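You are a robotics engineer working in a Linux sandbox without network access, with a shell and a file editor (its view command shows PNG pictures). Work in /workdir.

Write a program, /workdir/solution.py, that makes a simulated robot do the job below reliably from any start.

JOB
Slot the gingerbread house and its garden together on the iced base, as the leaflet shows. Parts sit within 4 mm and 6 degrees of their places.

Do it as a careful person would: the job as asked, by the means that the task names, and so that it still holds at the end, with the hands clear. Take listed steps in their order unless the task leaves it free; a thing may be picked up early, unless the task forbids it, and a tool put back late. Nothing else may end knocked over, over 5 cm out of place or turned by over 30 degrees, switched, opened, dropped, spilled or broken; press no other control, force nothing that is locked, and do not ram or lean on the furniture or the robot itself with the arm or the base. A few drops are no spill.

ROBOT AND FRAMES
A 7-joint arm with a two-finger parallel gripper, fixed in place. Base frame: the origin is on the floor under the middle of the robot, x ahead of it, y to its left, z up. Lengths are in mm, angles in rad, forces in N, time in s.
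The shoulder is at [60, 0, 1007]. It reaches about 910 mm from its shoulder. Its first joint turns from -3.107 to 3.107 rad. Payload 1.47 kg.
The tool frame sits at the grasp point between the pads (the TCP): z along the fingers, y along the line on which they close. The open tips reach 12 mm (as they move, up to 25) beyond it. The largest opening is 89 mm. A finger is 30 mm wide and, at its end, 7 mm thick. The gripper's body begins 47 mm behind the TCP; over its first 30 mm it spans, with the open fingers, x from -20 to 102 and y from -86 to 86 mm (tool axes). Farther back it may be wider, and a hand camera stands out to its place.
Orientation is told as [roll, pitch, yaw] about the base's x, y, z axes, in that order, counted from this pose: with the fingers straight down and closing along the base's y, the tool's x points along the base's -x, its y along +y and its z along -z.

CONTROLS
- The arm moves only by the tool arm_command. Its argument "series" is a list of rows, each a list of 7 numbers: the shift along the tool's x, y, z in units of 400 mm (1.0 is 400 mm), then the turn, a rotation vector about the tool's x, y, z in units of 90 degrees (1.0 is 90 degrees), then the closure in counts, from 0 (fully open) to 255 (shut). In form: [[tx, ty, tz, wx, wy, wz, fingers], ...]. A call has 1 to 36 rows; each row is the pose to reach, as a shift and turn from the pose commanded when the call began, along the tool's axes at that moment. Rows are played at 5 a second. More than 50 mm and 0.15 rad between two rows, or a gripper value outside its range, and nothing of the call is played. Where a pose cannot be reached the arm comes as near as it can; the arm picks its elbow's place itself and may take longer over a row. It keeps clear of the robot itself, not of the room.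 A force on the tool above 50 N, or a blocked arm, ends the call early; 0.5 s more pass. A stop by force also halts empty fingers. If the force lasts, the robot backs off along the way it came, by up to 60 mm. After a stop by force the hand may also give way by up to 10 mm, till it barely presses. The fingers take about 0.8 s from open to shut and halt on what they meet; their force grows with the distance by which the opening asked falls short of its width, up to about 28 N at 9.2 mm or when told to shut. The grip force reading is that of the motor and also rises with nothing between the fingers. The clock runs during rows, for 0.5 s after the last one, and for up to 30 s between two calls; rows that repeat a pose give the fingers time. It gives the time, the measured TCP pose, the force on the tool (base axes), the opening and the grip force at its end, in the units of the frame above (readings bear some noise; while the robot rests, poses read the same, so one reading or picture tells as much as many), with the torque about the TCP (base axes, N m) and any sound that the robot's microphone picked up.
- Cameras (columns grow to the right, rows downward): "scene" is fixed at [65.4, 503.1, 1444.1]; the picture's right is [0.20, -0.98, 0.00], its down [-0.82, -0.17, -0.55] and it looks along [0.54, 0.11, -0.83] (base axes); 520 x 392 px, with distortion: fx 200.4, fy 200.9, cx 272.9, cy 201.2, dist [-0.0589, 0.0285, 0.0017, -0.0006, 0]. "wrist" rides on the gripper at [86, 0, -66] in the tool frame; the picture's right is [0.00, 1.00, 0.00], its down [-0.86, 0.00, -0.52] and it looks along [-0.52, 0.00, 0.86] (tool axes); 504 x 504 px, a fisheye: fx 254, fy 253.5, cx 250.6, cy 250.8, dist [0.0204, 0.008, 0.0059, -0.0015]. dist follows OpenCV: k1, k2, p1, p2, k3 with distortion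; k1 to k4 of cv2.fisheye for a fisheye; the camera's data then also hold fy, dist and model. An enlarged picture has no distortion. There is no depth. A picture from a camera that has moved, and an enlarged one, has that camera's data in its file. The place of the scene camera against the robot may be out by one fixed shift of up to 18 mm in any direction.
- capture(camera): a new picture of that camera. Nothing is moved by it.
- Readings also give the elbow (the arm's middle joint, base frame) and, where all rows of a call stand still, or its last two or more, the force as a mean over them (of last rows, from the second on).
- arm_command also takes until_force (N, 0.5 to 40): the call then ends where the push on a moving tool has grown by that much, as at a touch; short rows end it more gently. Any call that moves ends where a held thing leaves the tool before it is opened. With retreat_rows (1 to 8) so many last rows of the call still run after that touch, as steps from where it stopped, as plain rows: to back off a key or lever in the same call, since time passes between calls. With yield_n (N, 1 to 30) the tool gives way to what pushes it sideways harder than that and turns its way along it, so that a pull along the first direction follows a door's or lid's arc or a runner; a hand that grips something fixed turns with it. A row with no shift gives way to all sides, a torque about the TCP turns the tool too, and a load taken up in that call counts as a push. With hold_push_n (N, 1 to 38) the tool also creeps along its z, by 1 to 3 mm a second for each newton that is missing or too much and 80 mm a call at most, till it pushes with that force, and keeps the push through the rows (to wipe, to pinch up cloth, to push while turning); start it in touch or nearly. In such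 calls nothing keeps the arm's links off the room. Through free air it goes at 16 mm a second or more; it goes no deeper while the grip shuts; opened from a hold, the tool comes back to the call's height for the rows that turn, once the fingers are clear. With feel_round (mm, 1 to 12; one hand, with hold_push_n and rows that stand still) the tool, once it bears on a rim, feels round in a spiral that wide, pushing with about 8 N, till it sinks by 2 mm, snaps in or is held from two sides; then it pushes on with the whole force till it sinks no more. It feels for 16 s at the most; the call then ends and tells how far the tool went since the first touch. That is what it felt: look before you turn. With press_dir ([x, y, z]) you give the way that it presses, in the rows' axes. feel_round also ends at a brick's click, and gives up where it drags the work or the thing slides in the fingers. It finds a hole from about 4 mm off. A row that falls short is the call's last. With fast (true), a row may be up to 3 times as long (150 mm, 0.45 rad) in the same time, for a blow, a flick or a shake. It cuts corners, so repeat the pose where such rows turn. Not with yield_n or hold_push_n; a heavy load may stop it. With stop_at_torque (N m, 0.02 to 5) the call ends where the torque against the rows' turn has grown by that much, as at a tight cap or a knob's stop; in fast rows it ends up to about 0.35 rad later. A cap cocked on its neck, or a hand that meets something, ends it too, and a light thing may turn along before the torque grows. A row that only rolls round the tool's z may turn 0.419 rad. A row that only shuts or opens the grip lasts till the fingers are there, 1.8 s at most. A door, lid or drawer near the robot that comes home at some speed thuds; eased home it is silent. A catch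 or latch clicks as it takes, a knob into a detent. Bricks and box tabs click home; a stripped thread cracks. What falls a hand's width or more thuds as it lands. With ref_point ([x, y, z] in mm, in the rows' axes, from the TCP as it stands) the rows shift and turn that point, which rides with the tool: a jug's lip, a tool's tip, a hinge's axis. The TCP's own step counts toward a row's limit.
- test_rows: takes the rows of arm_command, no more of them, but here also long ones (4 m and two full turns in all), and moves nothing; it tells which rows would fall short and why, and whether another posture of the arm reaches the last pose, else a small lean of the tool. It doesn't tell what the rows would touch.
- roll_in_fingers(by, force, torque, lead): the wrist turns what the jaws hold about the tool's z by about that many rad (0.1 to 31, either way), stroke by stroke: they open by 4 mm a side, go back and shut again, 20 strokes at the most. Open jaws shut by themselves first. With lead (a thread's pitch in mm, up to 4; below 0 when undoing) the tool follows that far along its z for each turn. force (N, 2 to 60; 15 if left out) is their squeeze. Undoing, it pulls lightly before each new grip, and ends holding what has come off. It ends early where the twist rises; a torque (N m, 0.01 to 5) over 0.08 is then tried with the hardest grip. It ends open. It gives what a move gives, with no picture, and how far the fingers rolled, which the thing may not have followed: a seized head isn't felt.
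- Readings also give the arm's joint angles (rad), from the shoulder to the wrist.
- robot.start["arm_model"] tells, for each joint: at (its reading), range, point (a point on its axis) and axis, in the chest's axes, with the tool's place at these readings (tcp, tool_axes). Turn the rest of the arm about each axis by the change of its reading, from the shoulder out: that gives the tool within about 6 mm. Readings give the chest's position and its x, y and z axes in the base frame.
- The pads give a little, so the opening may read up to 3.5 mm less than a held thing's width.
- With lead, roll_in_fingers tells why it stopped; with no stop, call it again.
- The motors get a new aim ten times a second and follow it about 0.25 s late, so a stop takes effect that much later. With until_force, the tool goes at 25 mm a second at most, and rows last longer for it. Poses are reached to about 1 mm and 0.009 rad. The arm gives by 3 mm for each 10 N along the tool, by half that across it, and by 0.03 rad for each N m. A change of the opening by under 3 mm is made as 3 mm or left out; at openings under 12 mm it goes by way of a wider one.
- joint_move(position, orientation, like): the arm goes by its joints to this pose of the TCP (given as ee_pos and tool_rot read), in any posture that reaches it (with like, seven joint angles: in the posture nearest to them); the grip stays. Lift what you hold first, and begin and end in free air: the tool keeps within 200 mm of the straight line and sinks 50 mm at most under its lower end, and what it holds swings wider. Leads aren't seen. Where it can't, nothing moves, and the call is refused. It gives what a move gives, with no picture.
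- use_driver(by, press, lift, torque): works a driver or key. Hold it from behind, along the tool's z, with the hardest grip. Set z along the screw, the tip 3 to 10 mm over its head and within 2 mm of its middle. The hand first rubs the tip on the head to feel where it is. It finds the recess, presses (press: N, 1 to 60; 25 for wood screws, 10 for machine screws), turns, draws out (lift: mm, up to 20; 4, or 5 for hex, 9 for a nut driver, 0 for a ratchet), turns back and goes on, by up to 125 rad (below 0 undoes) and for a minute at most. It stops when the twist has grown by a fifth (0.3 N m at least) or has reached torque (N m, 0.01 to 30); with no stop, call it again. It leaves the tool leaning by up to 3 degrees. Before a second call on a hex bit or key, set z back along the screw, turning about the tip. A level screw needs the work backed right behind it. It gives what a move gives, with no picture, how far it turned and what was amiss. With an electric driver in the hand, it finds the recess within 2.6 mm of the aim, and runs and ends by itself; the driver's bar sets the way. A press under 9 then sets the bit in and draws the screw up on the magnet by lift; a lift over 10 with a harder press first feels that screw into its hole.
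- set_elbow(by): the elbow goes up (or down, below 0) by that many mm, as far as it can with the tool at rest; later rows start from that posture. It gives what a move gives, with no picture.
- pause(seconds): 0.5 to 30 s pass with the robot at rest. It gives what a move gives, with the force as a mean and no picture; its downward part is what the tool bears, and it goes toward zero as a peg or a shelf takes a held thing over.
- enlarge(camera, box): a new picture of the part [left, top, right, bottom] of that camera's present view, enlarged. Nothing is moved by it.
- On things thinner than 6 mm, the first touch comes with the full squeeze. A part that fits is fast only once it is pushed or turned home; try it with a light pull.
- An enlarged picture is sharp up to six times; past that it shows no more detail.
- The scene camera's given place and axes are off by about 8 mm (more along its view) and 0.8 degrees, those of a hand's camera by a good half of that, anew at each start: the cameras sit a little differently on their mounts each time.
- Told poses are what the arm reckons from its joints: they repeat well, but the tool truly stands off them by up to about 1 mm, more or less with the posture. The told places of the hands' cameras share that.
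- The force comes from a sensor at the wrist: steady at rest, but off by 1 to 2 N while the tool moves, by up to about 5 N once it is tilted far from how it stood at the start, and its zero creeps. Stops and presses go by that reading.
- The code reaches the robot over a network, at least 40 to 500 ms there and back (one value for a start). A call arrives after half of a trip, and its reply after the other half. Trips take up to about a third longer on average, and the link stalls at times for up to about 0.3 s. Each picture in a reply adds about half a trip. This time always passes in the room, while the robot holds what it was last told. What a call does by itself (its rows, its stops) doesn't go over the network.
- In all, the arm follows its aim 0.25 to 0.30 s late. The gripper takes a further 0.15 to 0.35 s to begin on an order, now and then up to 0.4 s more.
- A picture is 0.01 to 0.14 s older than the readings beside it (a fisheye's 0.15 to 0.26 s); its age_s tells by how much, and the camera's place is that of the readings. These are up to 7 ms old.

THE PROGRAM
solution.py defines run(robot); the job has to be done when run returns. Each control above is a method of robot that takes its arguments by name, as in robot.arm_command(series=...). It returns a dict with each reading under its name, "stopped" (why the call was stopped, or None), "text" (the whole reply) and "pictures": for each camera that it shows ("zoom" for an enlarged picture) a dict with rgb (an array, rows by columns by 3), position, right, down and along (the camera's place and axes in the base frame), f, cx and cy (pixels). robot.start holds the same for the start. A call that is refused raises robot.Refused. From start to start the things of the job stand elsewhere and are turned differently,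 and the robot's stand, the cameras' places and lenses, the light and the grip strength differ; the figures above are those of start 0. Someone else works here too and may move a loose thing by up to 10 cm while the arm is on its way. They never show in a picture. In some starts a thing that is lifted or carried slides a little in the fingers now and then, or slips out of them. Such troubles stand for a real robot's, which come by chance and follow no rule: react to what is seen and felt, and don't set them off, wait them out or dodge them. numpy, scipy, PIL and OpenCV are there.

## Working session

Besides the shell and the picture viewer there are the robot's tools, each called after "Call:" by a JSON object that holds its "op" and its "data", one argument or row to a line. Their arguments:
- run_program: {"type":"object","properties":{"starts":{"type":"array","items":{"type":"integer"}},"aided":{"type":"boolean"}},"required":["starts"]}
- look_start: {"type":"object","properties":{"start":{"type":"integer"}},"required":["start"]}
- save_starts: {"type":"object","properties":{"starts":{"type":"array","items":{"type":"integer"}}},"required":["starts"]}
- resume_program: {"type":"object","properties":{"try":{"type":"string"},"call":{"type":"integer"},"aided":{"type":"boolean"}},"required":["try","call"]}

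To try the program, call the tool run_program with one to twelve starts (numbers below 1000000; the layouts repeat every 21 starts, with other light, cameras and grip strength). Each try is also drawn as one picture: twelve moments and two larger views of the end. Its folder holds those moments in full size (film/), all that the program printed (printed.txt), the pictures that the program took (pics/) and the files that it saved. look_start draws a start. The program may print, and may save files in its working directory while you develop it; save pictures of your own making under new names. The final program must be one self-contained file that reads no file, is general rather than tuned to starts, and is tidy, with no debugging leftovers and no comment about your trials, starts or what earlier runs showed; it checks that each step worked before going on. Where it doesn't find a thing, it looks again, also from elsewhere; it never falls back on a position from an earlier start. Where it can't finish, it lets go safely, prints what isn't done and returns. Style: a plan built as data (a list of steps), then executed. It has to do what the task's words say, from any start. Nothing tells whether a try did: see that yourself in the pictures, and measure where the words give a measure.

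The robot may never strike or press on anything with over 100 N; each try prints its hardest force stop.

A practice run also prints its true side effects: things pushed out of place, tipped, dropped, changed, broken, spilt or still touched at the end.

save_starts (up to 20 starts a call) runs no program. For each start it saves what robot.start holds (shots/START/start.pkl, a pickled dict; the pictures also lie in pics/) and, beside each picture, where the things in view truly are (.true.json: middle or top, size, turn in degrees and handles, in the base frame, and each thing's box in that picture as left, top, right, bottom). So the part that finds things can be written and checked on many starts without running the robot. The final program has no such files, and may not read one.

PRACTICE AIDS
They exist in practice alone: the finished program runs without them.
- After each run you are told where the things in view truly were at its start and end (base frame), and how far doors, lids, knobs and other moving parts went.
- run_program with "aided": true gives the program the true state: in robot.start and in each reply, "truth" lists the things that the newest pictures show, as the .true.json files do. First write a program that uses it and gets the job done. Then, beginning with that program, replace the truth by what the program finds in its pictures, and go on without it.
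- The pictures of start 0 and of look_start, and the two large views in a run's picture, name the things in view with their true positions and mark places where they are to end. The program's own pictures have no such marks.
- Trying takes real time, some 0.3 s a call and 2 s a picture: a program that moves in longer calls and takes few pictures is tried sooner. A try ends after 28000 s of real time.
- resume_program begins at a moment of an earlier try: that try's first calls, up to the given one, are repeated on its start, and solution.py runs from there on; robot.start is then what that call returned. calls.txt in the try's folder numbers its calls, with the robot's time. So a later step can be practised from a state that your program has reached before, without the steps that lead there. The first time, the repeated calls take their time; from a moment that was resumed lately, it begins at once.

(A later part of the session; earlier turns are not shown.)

View /workdir/v/a.png

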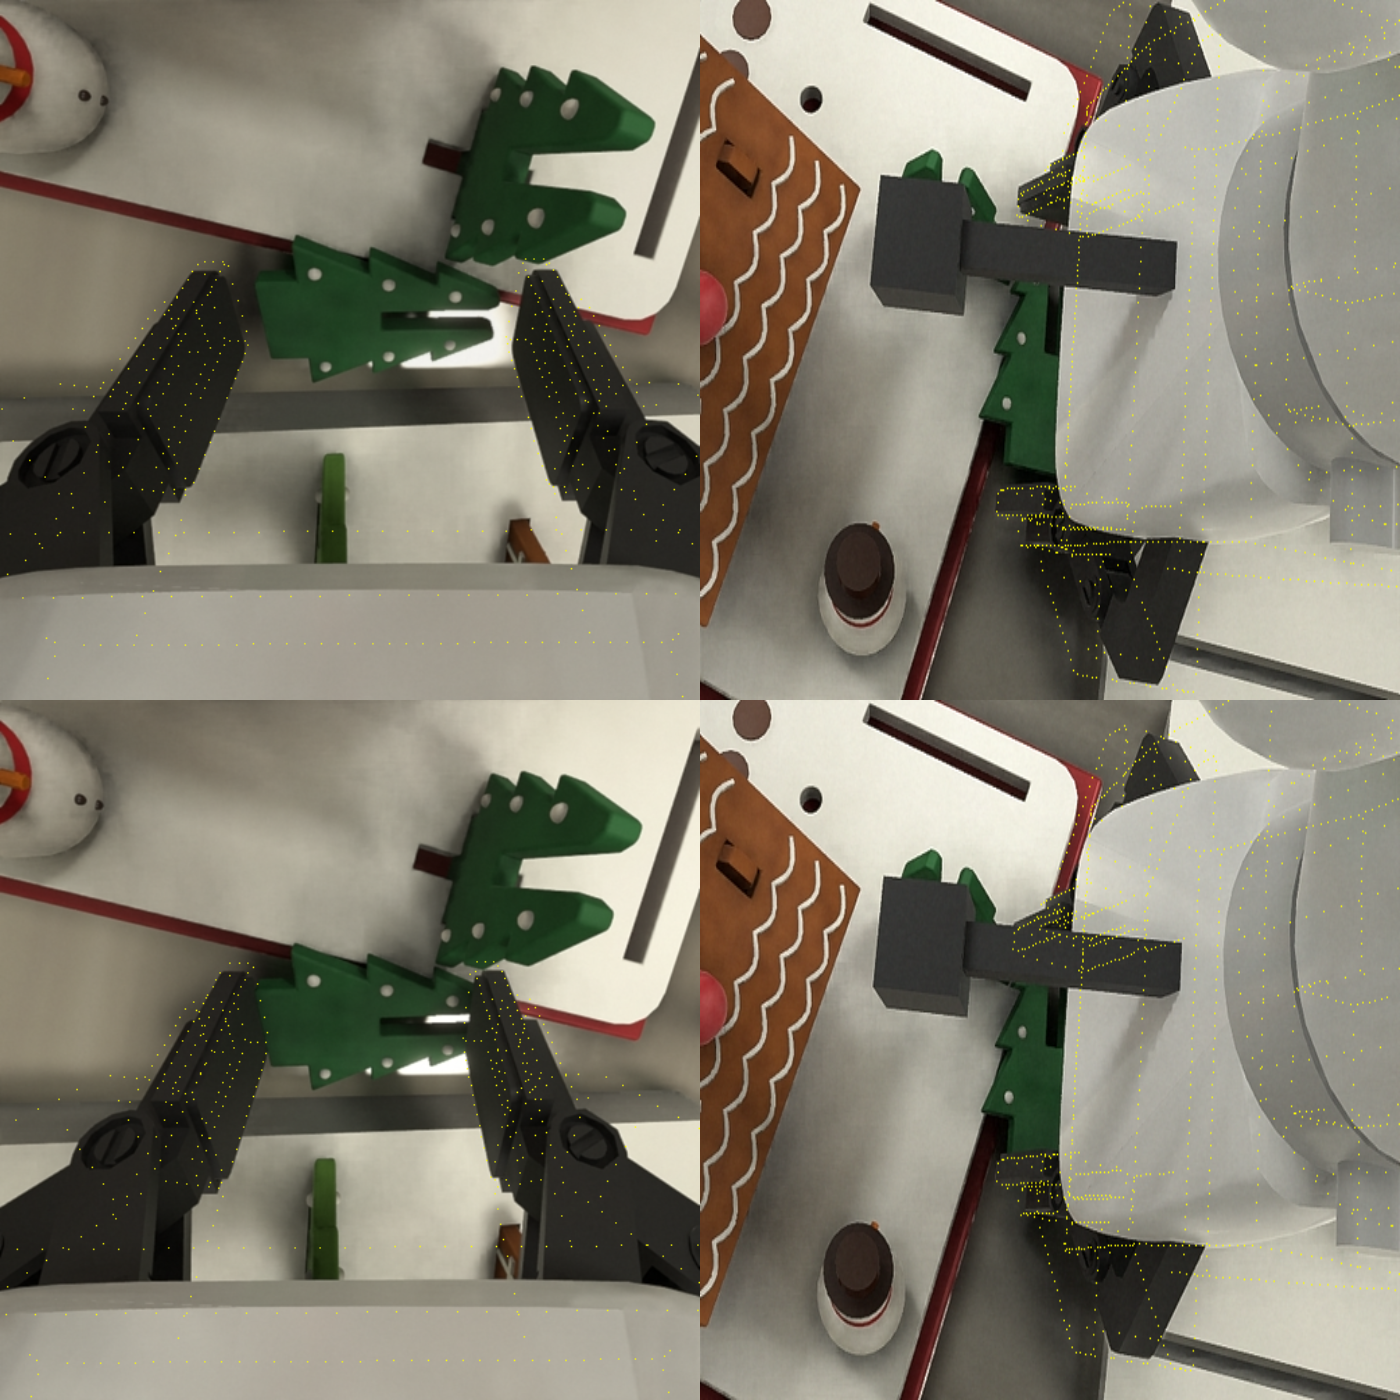

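```bash
cd /workdir; wc -l src/*.py; cat build.sh; cat dev/hooks.py; cat src/60_plan.py
```

```text
   119 src/00_head.py
   184 src/10_solids.py
   126 src/20_shapes.py
   122 src/30_views.py
   146 src/40_fit.py
   238 src/45_search.py
   238 src/50_arm.py
   244 src/60_plan.py
   323 src/65_grips.py
   562 src/70_scene.py
   180 src/75_insert.py
   301 src/80_build.py
  2783 total
#!/bin/bash
# build.sh [extra files appended]
cat /workdir/src/[0-9]*.py "$@" > /workdir/solution.py


# ---- development hooks ----
import pickle, traceback, time as _time
np.set_printoptions(precision=2, suppress=True, linewidth=200)
DEV = dict(n=0, t=0.0, truth={}, log=open('dev.log', 'w'))
def LOG(*a):
    print('%6.1f' % DEV['t'], *a, file=DEV['log'], flush=True)
def dg(s): return np.r_[s[:3], s[3:] / DEG]
def _draw(view, outlines):
    im = np.ascontiguousarray(view.picture['rgb'][..., ::-1]).copy()
    for o in outlines:
        if o.view is not view: continue
        u = view.project(carry(o.body.pose, o.points)); m = o.matched()
        for p, g in zip(u, m):
            cv2.circle(im, tuple(np.clip(np.round(p * 4), -9999, 9999).astype(int).tolist()), 4, (255, 255, 0) if g > .3 else (255, 0, 255), -1, cv2.LINE_AA, 2)
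    return cv2.resize(im, (504, 504 * im.shape[0] // im.shape[1]))
_fit = Fit.__init__
def _fit2(self, views, bodies, free, scenery, reach, priors=None):
    before = {f: f.local for f in free}; t0 = _time.process_time()
    DEV['n'] += 1
    _fit(self, views, bodies, free, scenery, reach, priors)
    ims = [_draw(v, self.outlines) for v in views[:4]]; h = max(i.shape[0] for i in ims)
    cv2.imwrite('fit%03d.jpg' % DEV['n'], np.hstack([np.pad(i, ((0, h - i.shape[0]), (0, 0), (0, 0))) for i in ims]), [1, 88])
    sup = ' '.join('%s %d/%.2f' % (b.name.replace(' ', '_'), *self.support(b)) for b in bodies if self.support(b)[0] > 0 or b in free or b.parent in free and type(b.parent) is Hold)
    LOG('  fit%03d' % DEV['n'], '%.1fs' % (_time.process_time() - t0), sup[:230])
    for f in list(free)[:3]:
        LOG('       ', getattr(f, 'name', type(f).__name__), dg(between(before[f], f.local)), ('IH %s' % dg(between(f.first, f.local))) if type(f) is Hold else '')
Fit.__init__ = _fit2
_vote = vote
def vote(views, pattern, *a, **k):
    s, T = _vote(views, pattern, *a, **k); LOG('  vote', len(views), len(pattern), '%.2f' % s, T[:2, 3], '%.0f' % (bearing(T[:, 0]) / DEG)); return s, T
_take = Arm.take
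def _take2(self, reply, aim=None):
    DEV['t'] = reply['t']; DEV['reply'] = reply; _take(self, reply, aim)
    if self.stopped: LOG('  STOP', str(self.stopped)[:70], reply['ft_force'], 'w', self.opening)
    elif aim is not None and apart(aim, self.pose)[0] > 3: LOG('  SHORT', dg(between(aim, self.pose)), self.joints, reply['text'][-150:].replace('\n', ' '))
Arm.take = _take2
_choose = choose_transfer
def choose_transfer(k, part, *a):
    t0 = _time.process_time(); tr = _choose(k, part, *a)
    LOG('  grip', None if tr is None else (tr.grip[:3, 3].round(), tr.grip[:3, 0].round(1), 'lean %.0f %.0f cost %.1f' % (lean_of(part.pose @ tr.grip) / DEG, lean_of(tr.place.goal() @ tr.grip) / DEG, tr.cost), 'w', tr.width, 'to', carry(inverse(DEV['B'].base.pose), tr.place.position).round()), '%.1fs' % (_time.process_time() - t0)); return tr
def _wrap(cls, name, after=None):
    f = getattr(cls, name)
    def g(self, *a, **k):
        r = f(self, *a, **k); after(self, a, k, r); return r
    setattr(cls, name, g)
def _held(arm):
    B = DEV['B']
    for p in B.scene.parts:
        if p.rides_on(arm.tool):
            return min((dg(between(B.base.pose @ p.step.place @ y, p.pose)) for y in p.kind.symmetries), key=lambda s: abs(s[3:]).max())
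_wrap(Arm, 'follow', lambda s, a, k, r: k.get('until_force') and LOG('  guarded', r, _held(s), DEV['reply']['ft_force']))
_wrap(Arm, 'settle', lambda s, a, k, r: LOG('  settle', _held(s)))
_wrap(Arm, 'fingers', lambda s, a, k, r: s.grip_force > 1 and s.opening > 3 and LOG('  closed', s.opening, 'F', DEV['reply']['grip_force'], 'joints', s.joints))
_wrap(Scene, 'measure_held', lambda s, a, k, r: LOG('  held', _held(s.mover.arm), 'IH', dg(between(a[0].parent.first, a[0].parent.local)).round(1), 'w', s.mover.arm.opening, _truth(a[0])))
_wrap(Scene, 'examine', lambda s, a, k, r: LOG('  examined', r, min((dg(between(s.base.pose @ a[0].step.place @ y, a[0].pose)) for y in a[0].kind.symmetries), key=lambda s: abs(s[3:]).max()).round(1), _truth(a[0])))
_wrap(Scene, 'oddities', lambda s, a, k, r: LOG('  oddities', np.round(r[:6]).tolist()))
_wrap(Scene, 'recognise', lambda s, a, k, r: LOG('  RECOGNISE', r, a[1].round(), a[0].middle.round(1), a[0].pose[2, :3], _truth(a[0])))
_wrap(Builder, 'way_up', lambda s, a, k, r: LOG('  way_up', r))
_wrap(Scene, 'find_nose', lambda s, a, k, r: LOG('  nose', r, a[0].position, a[0].pose[:3, 2], '%.1f' % (bearing(a[0].pose[:, 0]) / DEG)))
_wrap(Builder, 'drag', lambda s, a, k, r: LOG('  dragged, off goal', dg(between(a[1], a[0].pose))))
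_wrap(Insertion, 'probe', lambda s, a, k, r: LOG('  PROBE', a[0], 'at', dg(s.error()), 'F', r[0], 'end %.1f' % s.far_end(*r)))
_route = Mover.route
def _route2(self, goal):
    t0 = _time.process_time(); r = _route(self, goal)
    if len(r) > 1: LOG('  route', (r[0][:3, 3] - self.arm.pose[:3, 3]).round(), (r[-2][:3, 3] - goal[:3, 3]).round(), '%.1fs' % (_time.process_time() - t0))
    return r
Mover.route = _route2
_adv = Builder.advance
def _adv2(self, part):
    if DEV.get('cur') is not part:
        LOG('MOVE', part.name); DEV['cur'] = part
    if not part.rides_on(self.arm.tool): _dump(self)
    _adv(self, part)
    if self.sits(part): LOG('DONE', part.name, min((dg(between(self.base.pose @ part.step.place @ y, part.pose)) for y in part.kind.symmetries), key=lambda s: abs(s[3:]).max()), 'rounds', part.rounds)
Builder.advance = _adv2
_wrap(Insertion, 'sound', lambda s, a, k, r: LOG('  SOUNDED', r, 'IH', dg(between(s.hold.first, s.hold.local)).round(1)))
_wrap(Insertion, 'feel_down', lambda s, a, k, r: a[2][1] == 5 and LOG('  felt', r, '%.1f' % s.level()))
_wrap(Mover, 'untangle', lambda s, a, k, r: LOG('  UNTANGLED', s.arm.joints))
_wrap(Scene, 'misfits', lambda s, a, k, r: LOG('  misfits', a[0].name, [p.name for p in r]))
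_wrap(Builder, 'inspect', lambda s, a, k, r: LOG('  inspected', a[0].name, s.sits(a[0])))
_wrap(Planner, 'slide', lambda s, a, k, r: LOG('  SLIDE plan', r and ((r.move @ a[0].pose[:3, :3]).round(), 'presses' if r.presses else 'pushes', 'lean %.0f' % (lean_of(a[0].pose @ r.grip) / DEG))))
_wrap(Builder, 'slide', lambda s, a, k, r: LOG('  SLID', a[0].middle.round(), 'vain', len(a[0].vain_slides)))
_wrap(Arm, 'send', lambda s, a, k, r: k.get('hold_push_n') and LOG('  pushed', r, len(a[0]), s.pose[:3, 3], s.wrench[0]))
_trouble = Trouble.__init__
def _trouble2(self, *a):
    LOG('TROUBLE', *a); _trouble(self, *a)
Trouble.__init__ = _trouble2
_init = Builder.__init__
def _init2(self, robot): DEV['B'] = self; _init(self, robot)
Builder.__init__ = _init2
_run = run
def run(robot):
    try: _run(robot)
    except Exception as e:
        LOG(traceback.format_exc()); print('EXC', repr(e))
_elbow = Arm.raise_elbow
def _elbow2(self):
    q, t = self.joints, DEV['t']; _elbow(self); LOG('  elbow', q, self.joints, '%.1fs' % (DEV['t'] - t))
Arm.raise_elbow = _elbow2
_wrap(Arm, 'jump', lambda s, a, k, r: LOG('  jump', r, s.joints))
def pack(v): return dict(pic=v.picture, cam='wrist' if v.camera is DEV['B'].scene.eyes.cameras['wrist'] else 'scene', carrier=v.carrier.local, hand=v.hand.local, w=round(DEV['B'].arm.opening))
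DEV['looks'] = []
def _look_after(s, a, k, v):
    B = DEV['B']
    DEV['looks'].append(dict(cam=a[0], carrier=v.carrier.local, hand=v.hand.local, w=round(s.arm.opening), t=DEV['t'], fit=DEV['n'] + 1, camlocal=v.camera.local, gains=v.camera.gains,
                             bodies=[(b.name, b.pose, getattr(b.parent, 'name', None if b.parent is None else 'held')) for b in B.scene.bodies]))
    pickle.dump(DEV['looks'], open('looks.pkl', 'wb'))
_wrap(Eyes, 'look', _look_after)

def _truth(p):
    """the true middle in the part's believed frame, and true yaw and tilt"""
    c = carry(p.pose, p.shape.centre); key = p.name.split()[-1]
    ts = [x for x in DEV['truth'] if key in x['name'] and np.linalg.norm(np.array(x['centre']) - c) < 30]
    if not ts: return ''
    x = min(ts, key=lambda x: np.linalg.norm(np.array(x['centre']) - c))
    return 'TRUE %s yaw %.1f tilt %s' % (carry(inverse(p.pose), x['centre']).round(1) - p.shape.centre.round(1), (x['yaw'] - bearing(p.pose[:, 0]) / DEG + 90) % 180 - 90, x['tilt'])
class _Spy:
    def __init__(s, r): s.r = r
    def note(s, x): DEV['truth'] = x.get('truth', []) + [t for t in DEV['truth'] if DEV.get('tt') == DEV['t']]; DEV['tt'] = DEV['t']; return x
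    def capture(s, **k): return s.note(s.r.capture(**k))
    def enlarge(s, **k): return s.note(s.r.enlarge(**k))
_wrap(Eyes, '__init__', lambda s, a, k, r: setattr(s, 'robot', _Spy(s.robot)))
_wrap(Scene, 'measure', lambda s, a, k, r: LOG('  measured', r, _truth(a[0])))

# ---- resuming ----
DEV['calls'] = 0; DEV['states'] = []
class _Robot:
    def __init__(s, r):
        s._r, s.start, s.Refused = r, dict(r.start), r.Refused
        if 'STATE' in globals():
            s.start.update(STATE['start']); DEV['calls'] = STATE['call']
            s.start['pictures'] = {k: s.capture(camera=k)['pictures'][k] for k in ('scene', 'wrist')}
    def __getattr__(s, name):
        f = getattr(s._r, name)
        def g(**k):
            DEV['calls'] += 1; r = f(**k)
            if 'sound' in r['text'].lower() or 'hear' in r['text'].lower(): LOG('  SOUND', [l for l in r['text'].split('\n') if 'sound' in l.lower() or 'hear' in l.lower()])
            return r
        return g
_run2 = run
def run(robot): _run2(_Robot(robot))
def _dump(B):
    s = B.arm.robot.start
    DEV['states'].append(dict(t=DEV['t'], call=DEV['calls'], start={k: s[k] for k in ('arm_model', 'chest axes', 'chest position')},
        cams={k: (c.local, c.gains) for k, c in B.scene.eyes.cameras.items()},
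        bodies=[(b.name, b.pose, getattr(b.parent, 'name', None)) for b in B.scene.bodies]))
    pickle.dump(DEV['states'], open('states.pkl', 'wb'))
def _restore(self):
    sc = self.scene; named = {b.name: b for b in sc.parts + list(sc.boards.values()) + [sc.table, sc.leaflet]}
    for k, (T, g) in STATE['cams'].items(): sc.eyes.cameras[k].local, sc.eyes.cameras[k].gains = T, g
    for n, T, p in STATE['bodies']: named[n].put(T)
    for n, T, p in STATE['bodies']:
        named[n].put(T, named.get(p)); sc.know(named[n])
if 'STATE' in globals(): Builder.prepare = _restore

def _work_on(self):
    """as work_off, but goes on after a step has failed"""
    P = self.scene.parts; failed = DEV.setdefault('failed', [])
    needs = {3: (0, 1), 4: (0, 1), 6: (0, 1, 3, 4), 7: (0, 1, 3, 4), 8: (0, 1, 3, 4, 6, 7), 11: (9,), 12: (10,)}
    while undone := [p for k, p in enumerate(P) if not self.sits(p) and k not in failed and k in DEV.get('only', range(17)) and not set(needs.get(k, ())) & set(failed)]:
        part = max(undone, key=lambda part: part.rides_on(self.arm.tool)); part.rounds += 1
        if part.rounds > self.ROUNDS:
            LOG('FAILED', part.name); print('FAILED', part.name); failed.append(P.index(part))
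            if part.rides_on(self.arm.tool): self.withdraw()
        else: self.advance(part)
    LOG('INSPECT')
Builder.work_off = _work_on
Builder.ROUNDS = 14
_insp = Builder.inspect
Builder.inspect = lambda s, p: p in s.scene.bodies and (p.parent or s.sits(p)) and _insp(s, p)

class _TimeUp(BaseException): pass
DEV["limit"] = 3000
_take3 = Arm.take
def _take4(self, reply, aim=None):
    _take3(self, reply, aim)
    if DEV['t'] > DEV['limit'] + (STATE['t'] if 'STATE' in globals() and 't' in STATE else 0): raise _TimeUp()
Arm.take = _take4
_run3 = run
def run(robot):
    try: _run3(robot)
    except _TimeUp: LOG('TIME UP'); print('TIME UP')
# ---------------------------------------------------------------------------------------------
# The plan
# ---------------------------------------------------------------------------------------------

# A pinch: the point between the pads, the line on which they close, the width, and what it costs.
# One that skims takes a part that lies flat, with the pads' corners just over the ground.
# A makeshift one holds well enough to shift a part, but not to set it in.
Pinch = namedtuple("Pinch", "point axis width cost skims makeshift", defaults=(0, False, False))
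Step = namedtuple("Step", "kind label place entry board stock")

AS_IS = (np.eye(4),)
EITHER_WAY = (np.eye(4), turn(Z, np.pi))
ON_A_FACE = (UPRIGHT, UPRIGHT.T)
ON_AN_END = (turn(Y, np.pi / 2), turn(Y, -np.pi / 2))
ROLLED = tuple(turn(X, 98 * DEG) @ turn(Z, angle * DEG) for angle in range(0, 360, 15))
FIRMLY = 8.0
TOLERANCE = np.array([4, 6 * DEG])


def flips(group, point):
    """The turns of a symmetry group about a point."""
    return np.array([shift(*point) @ pose(R) @ shift(*-point) for R in Rotation.create_group(group).as_matrix()])


def rocked(axis, degrees):
    """A part's move as it tips in its slot."""
    return shift(z=DEPTH / 2) @ turn(axis, degrees * DEG) @ shift(z=-DEPTH / 2)


IN_SLOT_UPSETS = (rocked(X, 11), rocked(X, -11), shift(z=DEPTH), rocked(Y, 7), rocked(Y, -7))
ON_RIDGE_UPSETS = tuple(shift(y=side * y) for y in range(9, 46, 9) for side in (1, -1))


class Kind:
    """What is alike in the parts of one kind.

    rests: how it may be turned where it lies on level ground
    stances: how it may be turned where it is stood in a spare slot, to be gripped anew
    squeeze: how far past its width the fingers are told to close, for gingerbread dents
    window: by how much it may miss its place, along its x and y, and still go in
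    slack, wobble: how far it can shift, and turn about its axes, where it stands in stock
    sway: by how many degrees it may be tilted when it hasn't gone in right
    lean: by how many degrees its own weight tips it to its +x, till the hole stops it
    lookalikes: the moves after which it looks much as before
    upsets: the moves by which a knock may leave it in its place, but not as it should be
    """

    def __init__(self, shape, symmetries, pinches, rests=ON_A_FACE, stances=(), squeeze=4.6, window=(0.8, 0.5),
                 slack=2, wobble=(4, 0.05, 2), sway=4, lean=0, lookalikes=None, upsets=IN_SLOT_UPSETS):
        self.shape, self.symmetries, self.pinches = shape, symmetries, pinches
        self.rests, self.stances, self.squeeze, self.window = rests, stances, squeeze, window
        self.settles, self.upsets = rocked(Y, lean), upsets
        self.lookalikes = flips("D2", shape.centre) if lookalikes is None else lookalikes
        self.play, self.misfit = freedom((slack, slack, 0.05), wobble), freedom(2, (sway, sway, 4))


class Place(Frame):
    """Where a part is set, along z. The stance is its pose there.

    entry: how far over the place it first meets what takes it, or 0 where it is just set down
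    """

    def __init__(self, T, board, entry, window=(2, 2), stance=np.eye(4)):
        self.put(T, board)
        self.entry, self.window, self.stance = entry, np.array(window), stance
        self.interlocks = entry > 2 * DEPTH

    def goal(self, offset=(0, 0), level=0.0):
        return self.pose @ shift(*offset, level) @ self.stance


class Part(Body):
    """A part of the kit, with the step that puts it in its place."""

    def __init__(self, step, local, parent=None):
        super().__init__(step.label, step.kind.shape, local, parent)
        self.kind, self.step, self.puts, self.rounds = step.kind, step, 0, 0
        self.vain_grips, self.vain_slides, self.dead_ends = [], [], []

    @property
    def middle(self):
        return carry(self.pose, self.shape.centre)

    def as_seen(self, points):
        """The fingers squash what they hold."""
        if not isinstance(self.parent, Hold):
            return points
        return carry(inverse(self.local), carry(self.local, points) * (1, self.parent.squash, 1))

    def set_at(self, place):
        self.put(place.goal() @ self.kind.settles if place.parent else place.goal(), place.parent)

    def was_stuck_at(self, place):
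        """Tells whether the part has stood so before, with no grip that would take it on."""
        return any(np.all(apart(place.goal() @ T, end) < np.array([15, 15 * DEG]))
                   for T, end in product(self.kind.symmetries, self.dead_ends))

    def home(self, base):
        """Its pose in its place, turned the way that is nearest to how it is."""
        place = base.pose @ self.step.place @ self.kind.settles
        return min((place @ T for T in self.kind.symmetries), key=lambda T: apart(T, self.pose)[1])

    def error(self, base):
        """How far the part is from its place, or turned from it, as a share of the tolerance."""
        middle = shift(*self.shape.centre)
        return np.max(apart(self.home(base) @ middle, self.pose @ middle) / TOLERANCE)

    def level_side(self):
        """The way that is up if the part is all but level, as it may lie on the ground; else None."""
        up = max((self.pose[:3, :3] @ rest[2, :3] for rest in self.kind.rests), key=lambda up: up[2])
        return up if up[2] > np.cos(4 * DEG) else None


class Hold(Frame):
    """Where a part is pinched: y across the pads, and z towards what is up at the part's goal."""

    def __init__(self, arm, part, transfer, origin):
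        up = unit((transfer.place.goal() @ transfer.grip)[2, :3] * (1, 0, 1))
        tip = fingertip(transfer.width)
        pads = np.array(list(product(range(-15, 16), [transfer.width / 2], tip - np.arange(20))))
        gaps = part.shape.distance(carry(transfer.grip, pads), 20)
        super().__init__(pose(np.c_[np.cross(Y, up), Y, up], pads[gaps < gaps.min() + 1].mean(0) * (1, 0, 1)), arm.tool)
        self.squash = 1 - np.clip(transfer.width - arm.opening, 0, 1.2) / transfer.width
        self.first, self.width, self.origin, self.place = self.local, transfer.width, origin, transfer.place
        self.flat = transfer.width < THICK + 3 and abs(transfer.grip[1, 1]) > 0.9
        self.lay_level, self.measured, self.felt = part.level_side() is not None, False, False
        self.skims = self.lay_level and part.kind.rests is ON_A_FACE
        part.local, part.parent = inverse(transfer.grip @ self.local), self

    def play(self, slid):
        """How far the part may be off in the fingers.

        The pads keep a flat one parallel. It may have been taken off centre, and later a touch may turn it.
        """
        if not self.flat:
            return freedom((0.4 if self.skims else 1.5, 0.4, 0.02), 1.5 if self.measured else 0.7)
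        if slid:
            return freedom((2, 0.4, 0.5 if self.felt else 4), (0.15, 2, 0.15))
        along, deep, turned = (0.1, 0.1, 1.5) if self.measured else (1.5, 0.5, 0.2)
        return freedom((along, 0.4, deep), (0.15, turned, 0.15))

    def likeliest(self):
        return self.first @ twist(between(self.first, self.local) * (self.flat, 0, 1, 0, self.flat, 0))

    def let_out(self, depth):
        """Takes in that the part reaches that much farther down than it seemed to."""
        self.local, self.felt = self.first @ shift(z=between(self.first, self.local)[2] - depth), True


def by_faces(shape, width=THICK, pitch=5):
    """Pinches across the faces of a flat part."""
    points = np.array(list(product(np.arange(-60, 61, pitch), [0], np.arange(2, 108, 3))), float)
    return [Pinch(point, Y, width) for point in points[shape.distance(points, 9) < 8]]


def by_edges(width, xs, zs, degrees=0):
    """Pinches across the edges of a flat part, on a line that slopes down to its +x by that angle."""
    return [Pinch(np.array([x, 0.0, z]), turn(Y, degrees * DEG)[:3, 0], width, 3, True) for x, z in product(xs, zs)]


def round_about(heights, width, angles=range(0, 180, 15)):
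    """Pinches across the z axis of a round part."""
    return [Pinch(Z * z, turn(Z, angle * DEG)[:3, 0], width) for z in heights for angle in angles]


def makeshift(pinches):
    return [pinch._replace(cost=3, makeshift=True) for pinch in pinches]


def end_to_end(length):
    return makeshift(by_edges(length, [0], [length / 2], 90))


TREE_TIPS = by_edges(54, [0], [12]) + by_edges(45.4, [0], [31]) + by_edges(34.8, [0], [49])
GABLE_TABS = makeshift(by_edges(TAB, [39.1], [83.4], 40) + by_edges(TAB, [-39.1], [83.4], -40))

WALLS = Kind(WALL, EITHER_WAY, by_faces(WALL) + by_edges(62, (-50, -25, 0, 25, 50), [31], 90), stances=ON_AN_END)
DOORS = Kind(DOOR, EITHER_WAY, by_faces(DOOR) + by_edges(30, [0], (15, 25, 31)) + end_to_end(49), stances=AS_IS,
             squeeze=FIRMLY)
GABLES = Kind(GABLE, EITHER_WAY, by_faces(GABLE) + GABLE_TABS)
SNOWMEN = Kind(SNOWMAN, AS_IS, round_about([38], 22.6, range(-30, 31, 15)) + round_about([16.5], 30)
               + makeshift([Pinch(28.5 * Z, Z, 57)]), AS_IS + ROLLED, squeeze=FIRMLY, window=(0.65, 0.65), wobble=0.3)
ROOFS = Kind(ROOF, EITHER_WAY, round_about([13], 18, [0]) + makeshift(round_about([13], 18, range(15, 180, 15))), AS_IS,
             squeeze=5.3, window=(2, 0.8), wobble=(0.05, 0.05, 4), lookalikes=flips("D2", THICK / 2 * Z))
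CHIMNEYS = Kind(CHIMNEY, EITHER_WAY, round_about([30], 31.2, [0]) + round_about([30], 27.2, [90]),
                AS_IS + ON_A_FACE + ON_AN_END + (turn(X, np.pi),), squeeze=4, window=(2, 2), wobble=(0.05, 0.05, 4),
                sway=0.3, lookalikes=flips("O", CHIMNEY.centre), upsets=ON_RIDGE_UPSETS)
DARK_TREES = Kind(DARK_TREE, EITHER_WAY, by_faces(DARK_TREE) + TREE_TIPS + end_to_end(66), stances=AS_IS)
LIGHT_TREES = Kind(LIGHT_TREE, EITHER_WAY, by_faces(LIGHT_TREE) + TREE_TIPS + end_to_end(76), stances=AS_IS)
CANES = Kind(CANE, AS_IS, by_faces(CANE, 8) + by_edges(8, [0], (24, 28, 32, 35, 38)), squeeze=FIRMLY,
             window=(0.45, 0.45), slack=0.5, wobble=(1.5, 0.5, 10), lean=5.5,
             lookalikes=np.concatenate([shift(z=z) @ flips("D12", 26 * Z) for z in (-8, 0, 8)]))
FENCES = Kind(FENCE, EITHER_WAY, by_faces(FENCE) + by_edges(70, [0], (15, 26)) + by_edges(36.4, (-28, 0, 28), [18.2], 90),
              stances=ON_AN_END)


def in_slot(x, y, degrees=0):
    return spot(x, y, -DEPTH, degrees * DEG)


def in_stock(x, y):
    return shift(x, y, -STOCK_DEPTH)


def in_hole(x, y):
    return in_stock(x, y) @ turn(Y, 2 * DEG)


def on_slope(side):
    return shift(35.8 * side, 40, 69.8) @ turn(Y, SLOPE * side)


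# The leaflet's steps. Places are in the base's frame, the entry is how far over its place a part
# first meets what takes it, and the stock is where the kit holds the part.
PLAN = [
    Step(WALLS, "left side wall", in_slot(-45, 40, 90), DEPTH, "rack", in_stock(66, -60)),
    Step(WALLS, "right side wall", in_slot(45, 40, 90), DEPTH, "rack", in_stock(-66, -60)),
    Step(DOORS, "door", in_slot(0, -12), DEPTH, "rack", in_stock(0, -235)),
    Step(GABLES, "back gable", in_slot(0, 80), 62, "rack", in_stock(66, 0)),
    Step(GABLES, "front gable", in_slot(0, 0), 62, "rack", in_stock(-66, 0)),
    Step(SNOWMEN, "snowman", in_slot(-112, 70), DEPTH, None, None),
    Step(ROOFS, "left roof panel", on_slope(-1), 11, "tray", shift(-64)),
    Step(ROOFS, "right roof panel", on_slope(1), 11, "tray", shift(64)),
    Step(CHIMNEYS, "chimney", shift(0, 40, 96.9), 0, "tray", shift(0, -177)),
    Step(DARK_TREES, "left dark tree half", in_slot(-102, -35), DEPTH, "rack", in_stock(-34, -120)),
    Step(DARK_TREES, "right dark tree half", in_slot(102, -35), DEPTH, "rack", in_stock(-100, -120)),
    Step(LIGHT_TREES, "left light tree half", in_slot(-102, -35, 90), 66, "rack", in_stock(34, -120)),
    Step(LIGHT_TREES, "right light tree half", in_slot(102, -35, 90), 66, "rack", in_stock(100, -120)),
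    Step(CANES, "left candy cane", in_slot(-34, -58, 180), DEPTH, "tray", in_hole(-95.7, -113)),
    Step(CANES, "right candy cane", in_slot(34, -58), DEPTH, "tray", in_hole(-35.7, -113)),
    Step(FENCES, "left fence", in_slot(-78, -94), DEPTH, "rack", in_stock(66, -180)),
    Step(FENCES, "right fence", in_slot(78, -94), DEPTH, "rack", in_stock(-66, -180)),
]


def propped(x, angle):
    """The foot and the stance of a flat part that leans, at that slope, on the front end of a side wall."""
    return shift(x, -16 - (53 * np.cos(angle) + 3.5) / np.sin(angle)), turn(X, angle - np.pi / 2) @ shift(y=-THICK / 2)


SPARE_SLOTS = [step.place for step in PLAN if step.kind is FENCES]
PROPS = [propped(x, degrees * DEG) for degrees in (55, 45, 65, 38) for x in (45, -45)]
```

```bash
cd /workdir; cat src/65_grips.py
```

```text
# ---------------------------------------------------------------------------------------------
# Choosing a grip
# ---------------------------------------------------------------------------------------------

# A transfer: the tool's pose on the part, the part's width there, and the place to which it is to go.
Transfer = namedtuple("Transfer", "grip width place cost")

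STANDOFF = 45.0
PAD = 15.0


def gap_for(width):
    """The opening with which the fingers pass a part of that width."""
    return int(min(89, width + 10))


def grip_costs(shape, poses, pinch):
    """How poorly the pads hold a shape from each of the tool's poses: infinite where they can't."""
    cell, width = 1.5 if pinch.skims else 3, pinch.width
    pads = np.array(list(product(np.arange(cell / 2 - PAD, PAD, cell), (-0.5, 0.5), -np.arange(1.2, 38, cell))))
    points = pads * (1, width, 1) + Z * fingertip(width)
    touched = carry_many(poses, points)
    gaps = shape.distance(touched)
    touch = (gaps < 1.0) * (1 if pinch.skims else ramp(-pads[:, 2], -1, 12))
    area = cell ** 2 * np.minimum(touch[:, pads[:, 1] < 0].sum(1), touch[:, pads[:, 1] > 0].sum(1))
    share = touch / (touch.sum(1, keepdims=True) + 1e-9)
    lever = np.abs((share * touched[..., 0]).sum(1) - shape.points[:, 0].mean())
    part = carry_many(np.linalg.inv(poses), shape.points[::8])
    unfit = (hand(gap_for(width))[1].distance(part).min(1) < 1) | (gaps.min(1) < -0.6) | (area < 4 * cell)
    return (2 * np.log(900 / np.clip(area, 1, 900)) + lever / 20 + np.abs(share @ points[:, 0]) / 15
            + 1.5 * ramp(-part[..., 0].mean(1), 0, 15) + np.where(unfit, np.inf, 0))


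def approaches(shape, pinch):
    """The tool's poses, in the part's frame, that make the pinch."""
    point, axis, width = pinch[:3]
    if pinch.skims:
        frames = [pose(np.c_[np.cross(side * axis, down), side * axis, down], point + (shape.high[1] - 0.5 + more) * down)
                  for side in (1, -1) for down in (Y, -Y) for more in (0, 5)]
        leans = [shift(x) @ turn(Y, angle * DEG) @ shift(np.sign(angle) * PAD)
                 for angle in range(-65, 66, 5) if abs(angle) > 10 for x in (-2, 0, 2)]
        moves = leans + [shift(x) for x in (-10.5, -5, 0, 5, 10.5)]
    else:
        across = unit(np.cross(axis, -Z if abs(axis[2]) < 0.9 else X))
        frames = [pose(np.c_[side * across, side * axis, np.cross(across, axis)], point) for side in (1, -1)]
        bites = [(0, 12)] if width < 10 else list(product((-10, -5, 0, 5, 10), (2, 5, 8, 12, 16, 20)))
        moves = [turn(Y, angle * DEG) @ shift(-offset, 0, bite) for angle in range(0, 360, 10) for offset, bite in bites]
    return (np.array(frames)[:, None] @ np.array(moves) @ shift(z=-fingertip(width))).reshape(-1, 4, 4)


@lru_cache(maxsize=None)
def grips_of(kind):
    """Every way to hold a part: the tool's poses in the part's frame, the widths, the costs, and which are makeshift."""
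    found = []
    for pinch in kind.pinches:
        poses = approaches(kind.shape, pinch)
        costs = pinch.cost + grip_costs(kind.shape, poses, pinch)
        columns = poses, np.full(len(poses), float(pinch.width)), costs, np.full(len(poses), pinch.makeshift)
        found.append([column[costs < np.inf] for column in columns])
    return [np.concatenate(column) for column in zip(*found)]


def lean_of(poses):
    return np.arccos(np.clip(-poses[..., 2, 2], -1, 1))


def leaning(poses):
    """What it costs to lean the hand so. High over the table it may lean farther."""
    limit = np.interp(poses[..., 2, 3] - TABLE_HEIGHT, (40, 90), (66, 86)) * DEG
    return np.where(lean_of(poses) < limit, (lean_of(poses) / (32 * DEG)) ** 2, np.inf)


def crowding(room):
    """What it costs to pass things with so little room."""
    return np.where(room < 1.5, np.inf, 3 * ramp(-room, -6, -1.5) ** 2)


def repeating(poses, vain):
    """What it costs to come with the fingers much as they came in vain before."""
    offsets = np.linalg.norm(poses[:, :3, 2:] - vain[:3, 2:], axis=1)
    return 8 * ramp(-offsets @ (40, 1), -30, -8)


def stubbing(poses, width, bodies, least):
    """Infinite where a fingertip would have less than that room as it closes on that width."""
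    corners = np.array(list(product((-PAD, 0, PAD), (-1, 1), (0, -10))))
    tips = carry_many(poses, np.concatenate([corners * (1, opening / 2 + 4, 1) + Z * fingertip(opening)
                                             for opening in (width, gap_for(width))]))
    middle, stubbed = tips.mean((0, 1)), np.zeros(len(poses), bool)
    for body in bodies:
        if body.shape.distance(carry(inverse(body.pose), [middle]), 200)[0] < 200:
            stubbed |= body.shape.distance(carry(inverse(body.pose), tips), 2).min(1) < least
    return np.where(stubbed, np.inf, 0)


def choose_transfer(kinematics, part, places, scenery, limit):
    """The best grip, under a limit of cost, that takes the part from where it is to one of the places, or None.

    At a part that lies loose the fingertips may all but touch the ground.
    """
    grips, widths, own_costs, poor = grips_of(part.kind)
    others, alone = [body for body in scenery if body is not part], [Body("", part.shape, np.eye(4))]
    best = Transfer(None, None, None, limit)
    for place, width in product(places, np.unique(widths)):
        fingers = hand(gap_for(width))[1]
        ends, loose = (part.pose, place.goal()), (part.parent is None, place.parent is None)
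        raised = (shift(z=25) @ part.pose, place.goal(level=place.entry + 10))
        eased = [shift(z=3 * lies) @ T for T, lies in zip(ends, loose)]
        quick = [lambda g: sum(leaning(T @ g) for T in ends),
                 lambda g: sum(kinematics.strain(np.array([T @ g, U @ g, T @ g @ shift(z=-STANDOFF)])).max(0)
                               for T, U in zip(ends, raised))]
        quick += [lambda g, T=T: repeating(part.pose @ g, T) for T in part.vain_grips]
        quick += [lambda g, T=T, lies=lies: stubbing(T @ g, width, others, 0 if lies else 1.5)
                  for T, lies in zip(ends, loose)]
        thorough = [lambda g: crowding(3 * clearance(fingers, g, alone, 2))]
        thorough += [lambda g, T=T: crowding(clearance(fingers, T @ g, others, 6)) for T in eased]
        thorough += [lambda g, T=T: kinematics.postures(T @ g)[1] - kinematics.strain(T @ g) for T in ends]
        thorough += [lambda g, T=T: np.where(kinematics.postures(T @ g @ shift(z=-STANDOFF))[1] < np.inf, 0, np.inf)
                     for T in ends]
        thorough += [lambda g, T=T, back=back: crowding(2 * clearance(fingers, T @ g @ shift(z=-back), others, 3))
                     for T in ends for back in (STANDOFF / 2, STANDOFF)]
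        costs = np.where(poor & (place.parent is not None), np.inf, own_costs)

        def sift(rest, checks):
            for check in checks:
                if len(rest):
                    costs[rest] += check(grips[rest])
                    rest = rest[costs[rest] < best.cost]
            return rest[np.argsort(costs[rest])]

        hopeful = sift(np.flatnonzero((widths == width) & (costs < best.cost)), quick)[:4000]
        for batch in np.array_split(hopeful, len(hopeful) // 25 + 1):
            for k in sift(batch[costs[batch] < best.cost], thorough)[:1]:
                best = Transfer(grips[k], width, place, costs[k])
    return best if best.place else None


# A slide: the tool's pose on the part, the fingers' opening, the move, and whether the fingers press on top.
Slide = namedtuple("Slide", "grip opening move presses")


def fingertips_at(points, yaws, opening):
    """The tool's poses, upright or leaning, with the fingers' lowest edge at each of the points."""
    return np.array([shift(*point) @ tool_turn(yaw) @ turn(Y, lean * DEG)
                     @ shift(np.sign(lean) * PAD, 0, -fingertip(opening))
                     for point, yaw, lean in product(points, yaws, (0, 20, -20, 40, -40))])


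def pushes_on(part, move):
    """The slides with the fingertips behind a part: just over the ground, or higher up behind one that is tilted."""
    points, ahead, opening = carry(part.pose, part.shape.points), unit(move), 4
    aside, starts = np.cross(Z, ahead), []
    along, across = np.array([ahead, aside]) @ (points - part.middle).T
    for height in np.arange(points[:, 2].min() + 1.8, points[:, 2].max() - 3, 5)[:5]:
        met = (points[:, 2] > height + 2) & (np.abs(across) < 2 * PAD)
        if met.any():
            tail = np.r_[part.middle[:2], height] + along[met].min() * ahead + across[met].mean() * aside
            starts += [tail - gap * ahead for gap in range(0, 37, 4)]
    poses = fingertips_at(starts, bearing(ahead) + np.arange(4) * 90 * DEG, opening)
    gaps, later, above = (clearance(hand(opening)[1], T, [part], 8)
                          for T in (poses, shift(*9 * ahead) @ poses, poses @ shift(z=-12)))
    fit = (gaps > 2.5) & (gaps < 7) & (later < 0) & (above > 2)
    return [Slide(inverse(part.pose) @ T, opening, move + gap * ahead, False) for T, gap in zip(poses[fit], gaps[fit])]


def presses_on(part, move):
    """The slides with the fingertips on top of a part. On a flat face they stand apart."""
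    points, ring = carry(part.pose, part.shape.points), np.c_[circle(12, count=6), np.zeros(6)]
    top = points[:, 2].max()
    spots = [part.middle + part.pose[:3, :3] @ (x, 0, z) for x, z in product((-30, -15, 0, 15, 30), repeat=2)]
    spots = [point for point in spots if part.level_side() is not None
             and part.shape.distance(carry(inverse(part.pose), point + ring)).max() < 0]
    opening = 16 if spots else 4
    spots = spots or [min(points[points[:, 2] > top - 1], key=lambda point: np.linalg.norm(point - part.middle))]
    poses = fingertips_at([(x, y, top) for x, y, _ in spots], np.arange(0, 360, 15) * DEG, opening)
    return [Slide(grip, opening, move, True) for grip in inverse(part.pose) @ poses]


class Planner:
    """Chooses where a part goes next: to its place or, where no grip suits both ends, somewhere on the way."""

    EASY, AWKWARD = 3.0, 30.0

    def __init__(self, scene):
        self.scene, self.base, self.kinematics = scene, scene.base, scene.mover.kinematics

    def best(self, part, places, limit=np.inf):
        return choose_transfer(self.kinematics, part, places, self.scene.bodies, limit)

    def best_from(self, place, part, places, limit=np.inf):
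        """The best transfer once the part has been set at another place."""
        before = part.local, part.parent
        part.set_at(place)
        transfer = self.best(part, places, limit)
        part.local, part.parent = before
        return transfer

    def is_free(self, part, place):
        others = [other for other in self.scene.parts if other is not part and other in self.scene.bodies]
        return clearance(part.shape, place.goal(), others, 4)[0] > 3 and not part.was_stuck_at(place)

    def own_places(self, part, turns=None):
        step, kind = part.step, part.kind
        return [Place(self.base.pose @ step.place @ T, self.base, step.entry, kind.window) for T in turns or kind.symmetries]

    def spare_places(self, part):
        """Where the part can stand to be gripped anew: turned round in its own hole, propped up, or in a spare slot."""
        if part.kind in (SNOWMEN, CANES):
            angles = sorted([*range(-150, 0, 30), *range(30, 181, 30)], key=abs)
            places = self.own_places(part, [turn(Z, angle * DEG) for angle in angles])
        elif part.kind is GABLES:
            places = [Place(self.base.pose @ foot, None, 0, stance=stance @ T)
                      for (foot, stance), T in product(PROPS, EITHER_WAY)]
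        else:
            places = [Place(self.base.pose @ slot @ T, self.base, DEPTH, (4, 0.5), stood(part.shape, stance))
                      for slot, T, stance in product(SPARE_SLOTS, EITHER_WAY, part.kind.stances)]
        return [place for place in places if self.is_free(part, place)]

    def onward(self, part):
        """The transfer to the part's place, or the one to a spare place if the two legs cost less."""
        own = self.own_places(part)
        best = self.best(part, own)
        least = best.cost if best else np.inf
        if not best:
            part.dead_ends.append(part.pose)
        for k, place in enumerate(self.spare_places(part) if part.parent in (None, self.base) else []):
            first = self.best(part, [place], least - self.EASY)
            if first:
                second = self.best_from(place, part, own, least - first.cost)
                total = first.cost + (second.cost if second else self.AWKWARD + k)
                if total < least:
                    best, least = first, total
        return best

    def clearings(self, part):
        """Points on the boards with room for the part, the roomiest first."""
        others = [body for body in self.scene.bodies if body is not part and isinstance(body, Part)]
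        points = np.concatenate([carry(board.pose, [
            (x, y, 0) for x, y in product(*np.linspace(board.shape.low + 40, board.shape.high - 40, 9).T[:2])])
            for board in self.scene.boards.values()])
        room = np.min([body.shape.distance(carry(inverse(body.pose), points + 5 * Z), 20)
                       + ramp(np.linalg.norm(points - body.middle, axis=1) - body.shape.radius, 0, 100) * 100
                       for body in others], 0)
        score = room - 0.1 * np.linalg.norm(points - part.middle, axis=1) - 0.3 * np.abs(
            np.linalg.norm(points[:, :2] - self.kinematics.points[1, :2], axis=1) - 480)
        chosen = []
        for point in points[np.argsort(-score)]:
            if all(np.linalg.norm(point - other) > 70 for other in chosen):
                chosen.append(point)
        return chosen[:6]

    def aside(self, part):
        """A transfer that lays the part down somewhere clear, from where it can best go on.

        The longer the search lasts, the less is asked.
        """
        rests = sorted(part.kind.rests, key=lambda rest: -rest[2, :3] @ part.pose[2, :3])
        onward, best, least = self.own_places(part) + self.spare_places(part), None, np.inf
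        for k, (rest, point, angle) in enumerate(product(rests[:6], self.clearings(part), (0, 30, -30, 60, -60, 90, -90, 180))):
            yaw = bearing(-self.kinematics.outward(point)) - bearing(rest[:3, 0 if part.kind is WALLS else 2])
            place = Place(spot(*point, yaw + angle * DEG), None, 0, stance=stood(part.shape, rest))
            if self.is_free(part, place) and (first := self.best(part, [place])):
                second = self.best_from(place, part, onward, least)
                best, least = (first, second.cost) if second else (best or first, least)
            if least < 14 + k / 10:
                break
        return best

    def can_be_taken(self, part, T):
        return self.best_from(Place(T, None, 0), part, [Place(T, None, 0)]) is not None

    def slide(self, part):
        """How to slide a loose part to where it can be gripped; or None. To push it is surer than to draw it."""
        if part.parent:
            return None
        boards, floor = self.scene.boards.values(), carry(part.pose, part.shape.points)[:, 2].min()
        things = [body for body in self.scene.bodies if body is not part and around(body, 0)[:, 2].max() > floor + 3]
        moves = np.concatenate([circle(radius, count=32) for radius in (12, 24, 40, 65, 100, 140)])
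        goals = np.array([shift(*move) @ part.pose for move in moves])
        middles = carry_many(goals, part.shape.centre[None])[:, 0]
        under = (middles * (1, 1, 0) + (floor - 2) * Z)[:, None] + np.c_[circle(15, count=6), np.zeros(6)]
        borne = np.any([body.shape.distance(carry(inverse(body.pose), under), 9).max(1) < 4.5
                        for body in [self.scene.table, *boards]], 0)
        astray = np.min([board.shape.distance(carry(inverse(board.pose), middles), 300) for board in boards], 0)
        reach = np.linalg.norm(middles[:, :2] - self.kinematics.points[1, :2], axis=1)
        costs = (np.linalg.norm(moves, axis=1) / 10 + astray / 8 + 30 * ramp(reach, 620, 820)
                 - clearance(part.shape, goals, things, 20) + np.where(borne, 0, np.inf))[:, None]
        costs = costs + (0, 20 if part.level_side() is None else 8)
        for vain in part.vain_slides:
            costs += 20 * ramp(unit(moves) @ unit(vain.move[:2]), 0.7, 1)[:, None] + (0, 20 * vain.presses)
        room, found = min(clearance(part.shape, part.pose, things, 1)[0], 1) - 0.8, []
        for k, presses in (divmod(k, 2) for k in np.argsort(costs, None)[:np.isfinite(costs).sum()]):
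            way, move = np.array(steps_through([part.pose, goals[k]], 8, 0.1)), np.r_[moves[k], 0]
            if clearance(part.shape, way, things, 1).min() > room:
                slides = presses_on(part, move) if presses else pushes_on(part, move)
                if slide := self.handiest(part, slides):
                    found.append(slide)
                    if self.can_be_taken(part, goals[k]):
                        return slide
                    if len(found) == 30:
                        break
        return found[0] if found else None

    def handiest(self, part, slides):
        """The handiest of these slides that leaves room for the hand all the way, or None."""
        if not slides:
            return None
        poses, move = part.pose @ [slide.grip for slide in slides], slides[0].move
        costs = leaning(poses) + np.linalg.norm(poses[:, :2, 3] - part.middle[:2], axis=1) / 30
        costs += self.kinematics.strain(np.array([shift(z=25) @ poses, shift(*move) @ poses])).max(0) + poses[:, 2, 3] / 5
        others = [body for body in self.scene.bodies if body is not part]
        sunk = shift(z=-np.ptp(carry(part.pose, part.shape.points)[:, 2]) * slides[0].presses)
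        for k in np.argsort(costs)[:min(200, np.isfinite(costs).sum())]:
            ends = [poses[k] @ shift(z=-STANDOFF), poses[k], shift(*move) @ poses[k]]
            path = shift(z=2.5) @ np.array(steps_through(ends, 8, 0.1))
            fingers = hand(slides[k].opening)[1]
            if all(clearance(fingers, T, others, 4)[0] > 3.5 for T in path[::-1]):
                parts = [body for body in others if isinstance(body, Part)]
                if clearance(fingers, sunk @ path, parts, 4).min() > 3.5 and self.kinematics.postures(ends)[1].max() < 6:
                    return slides[k]
        return None
```

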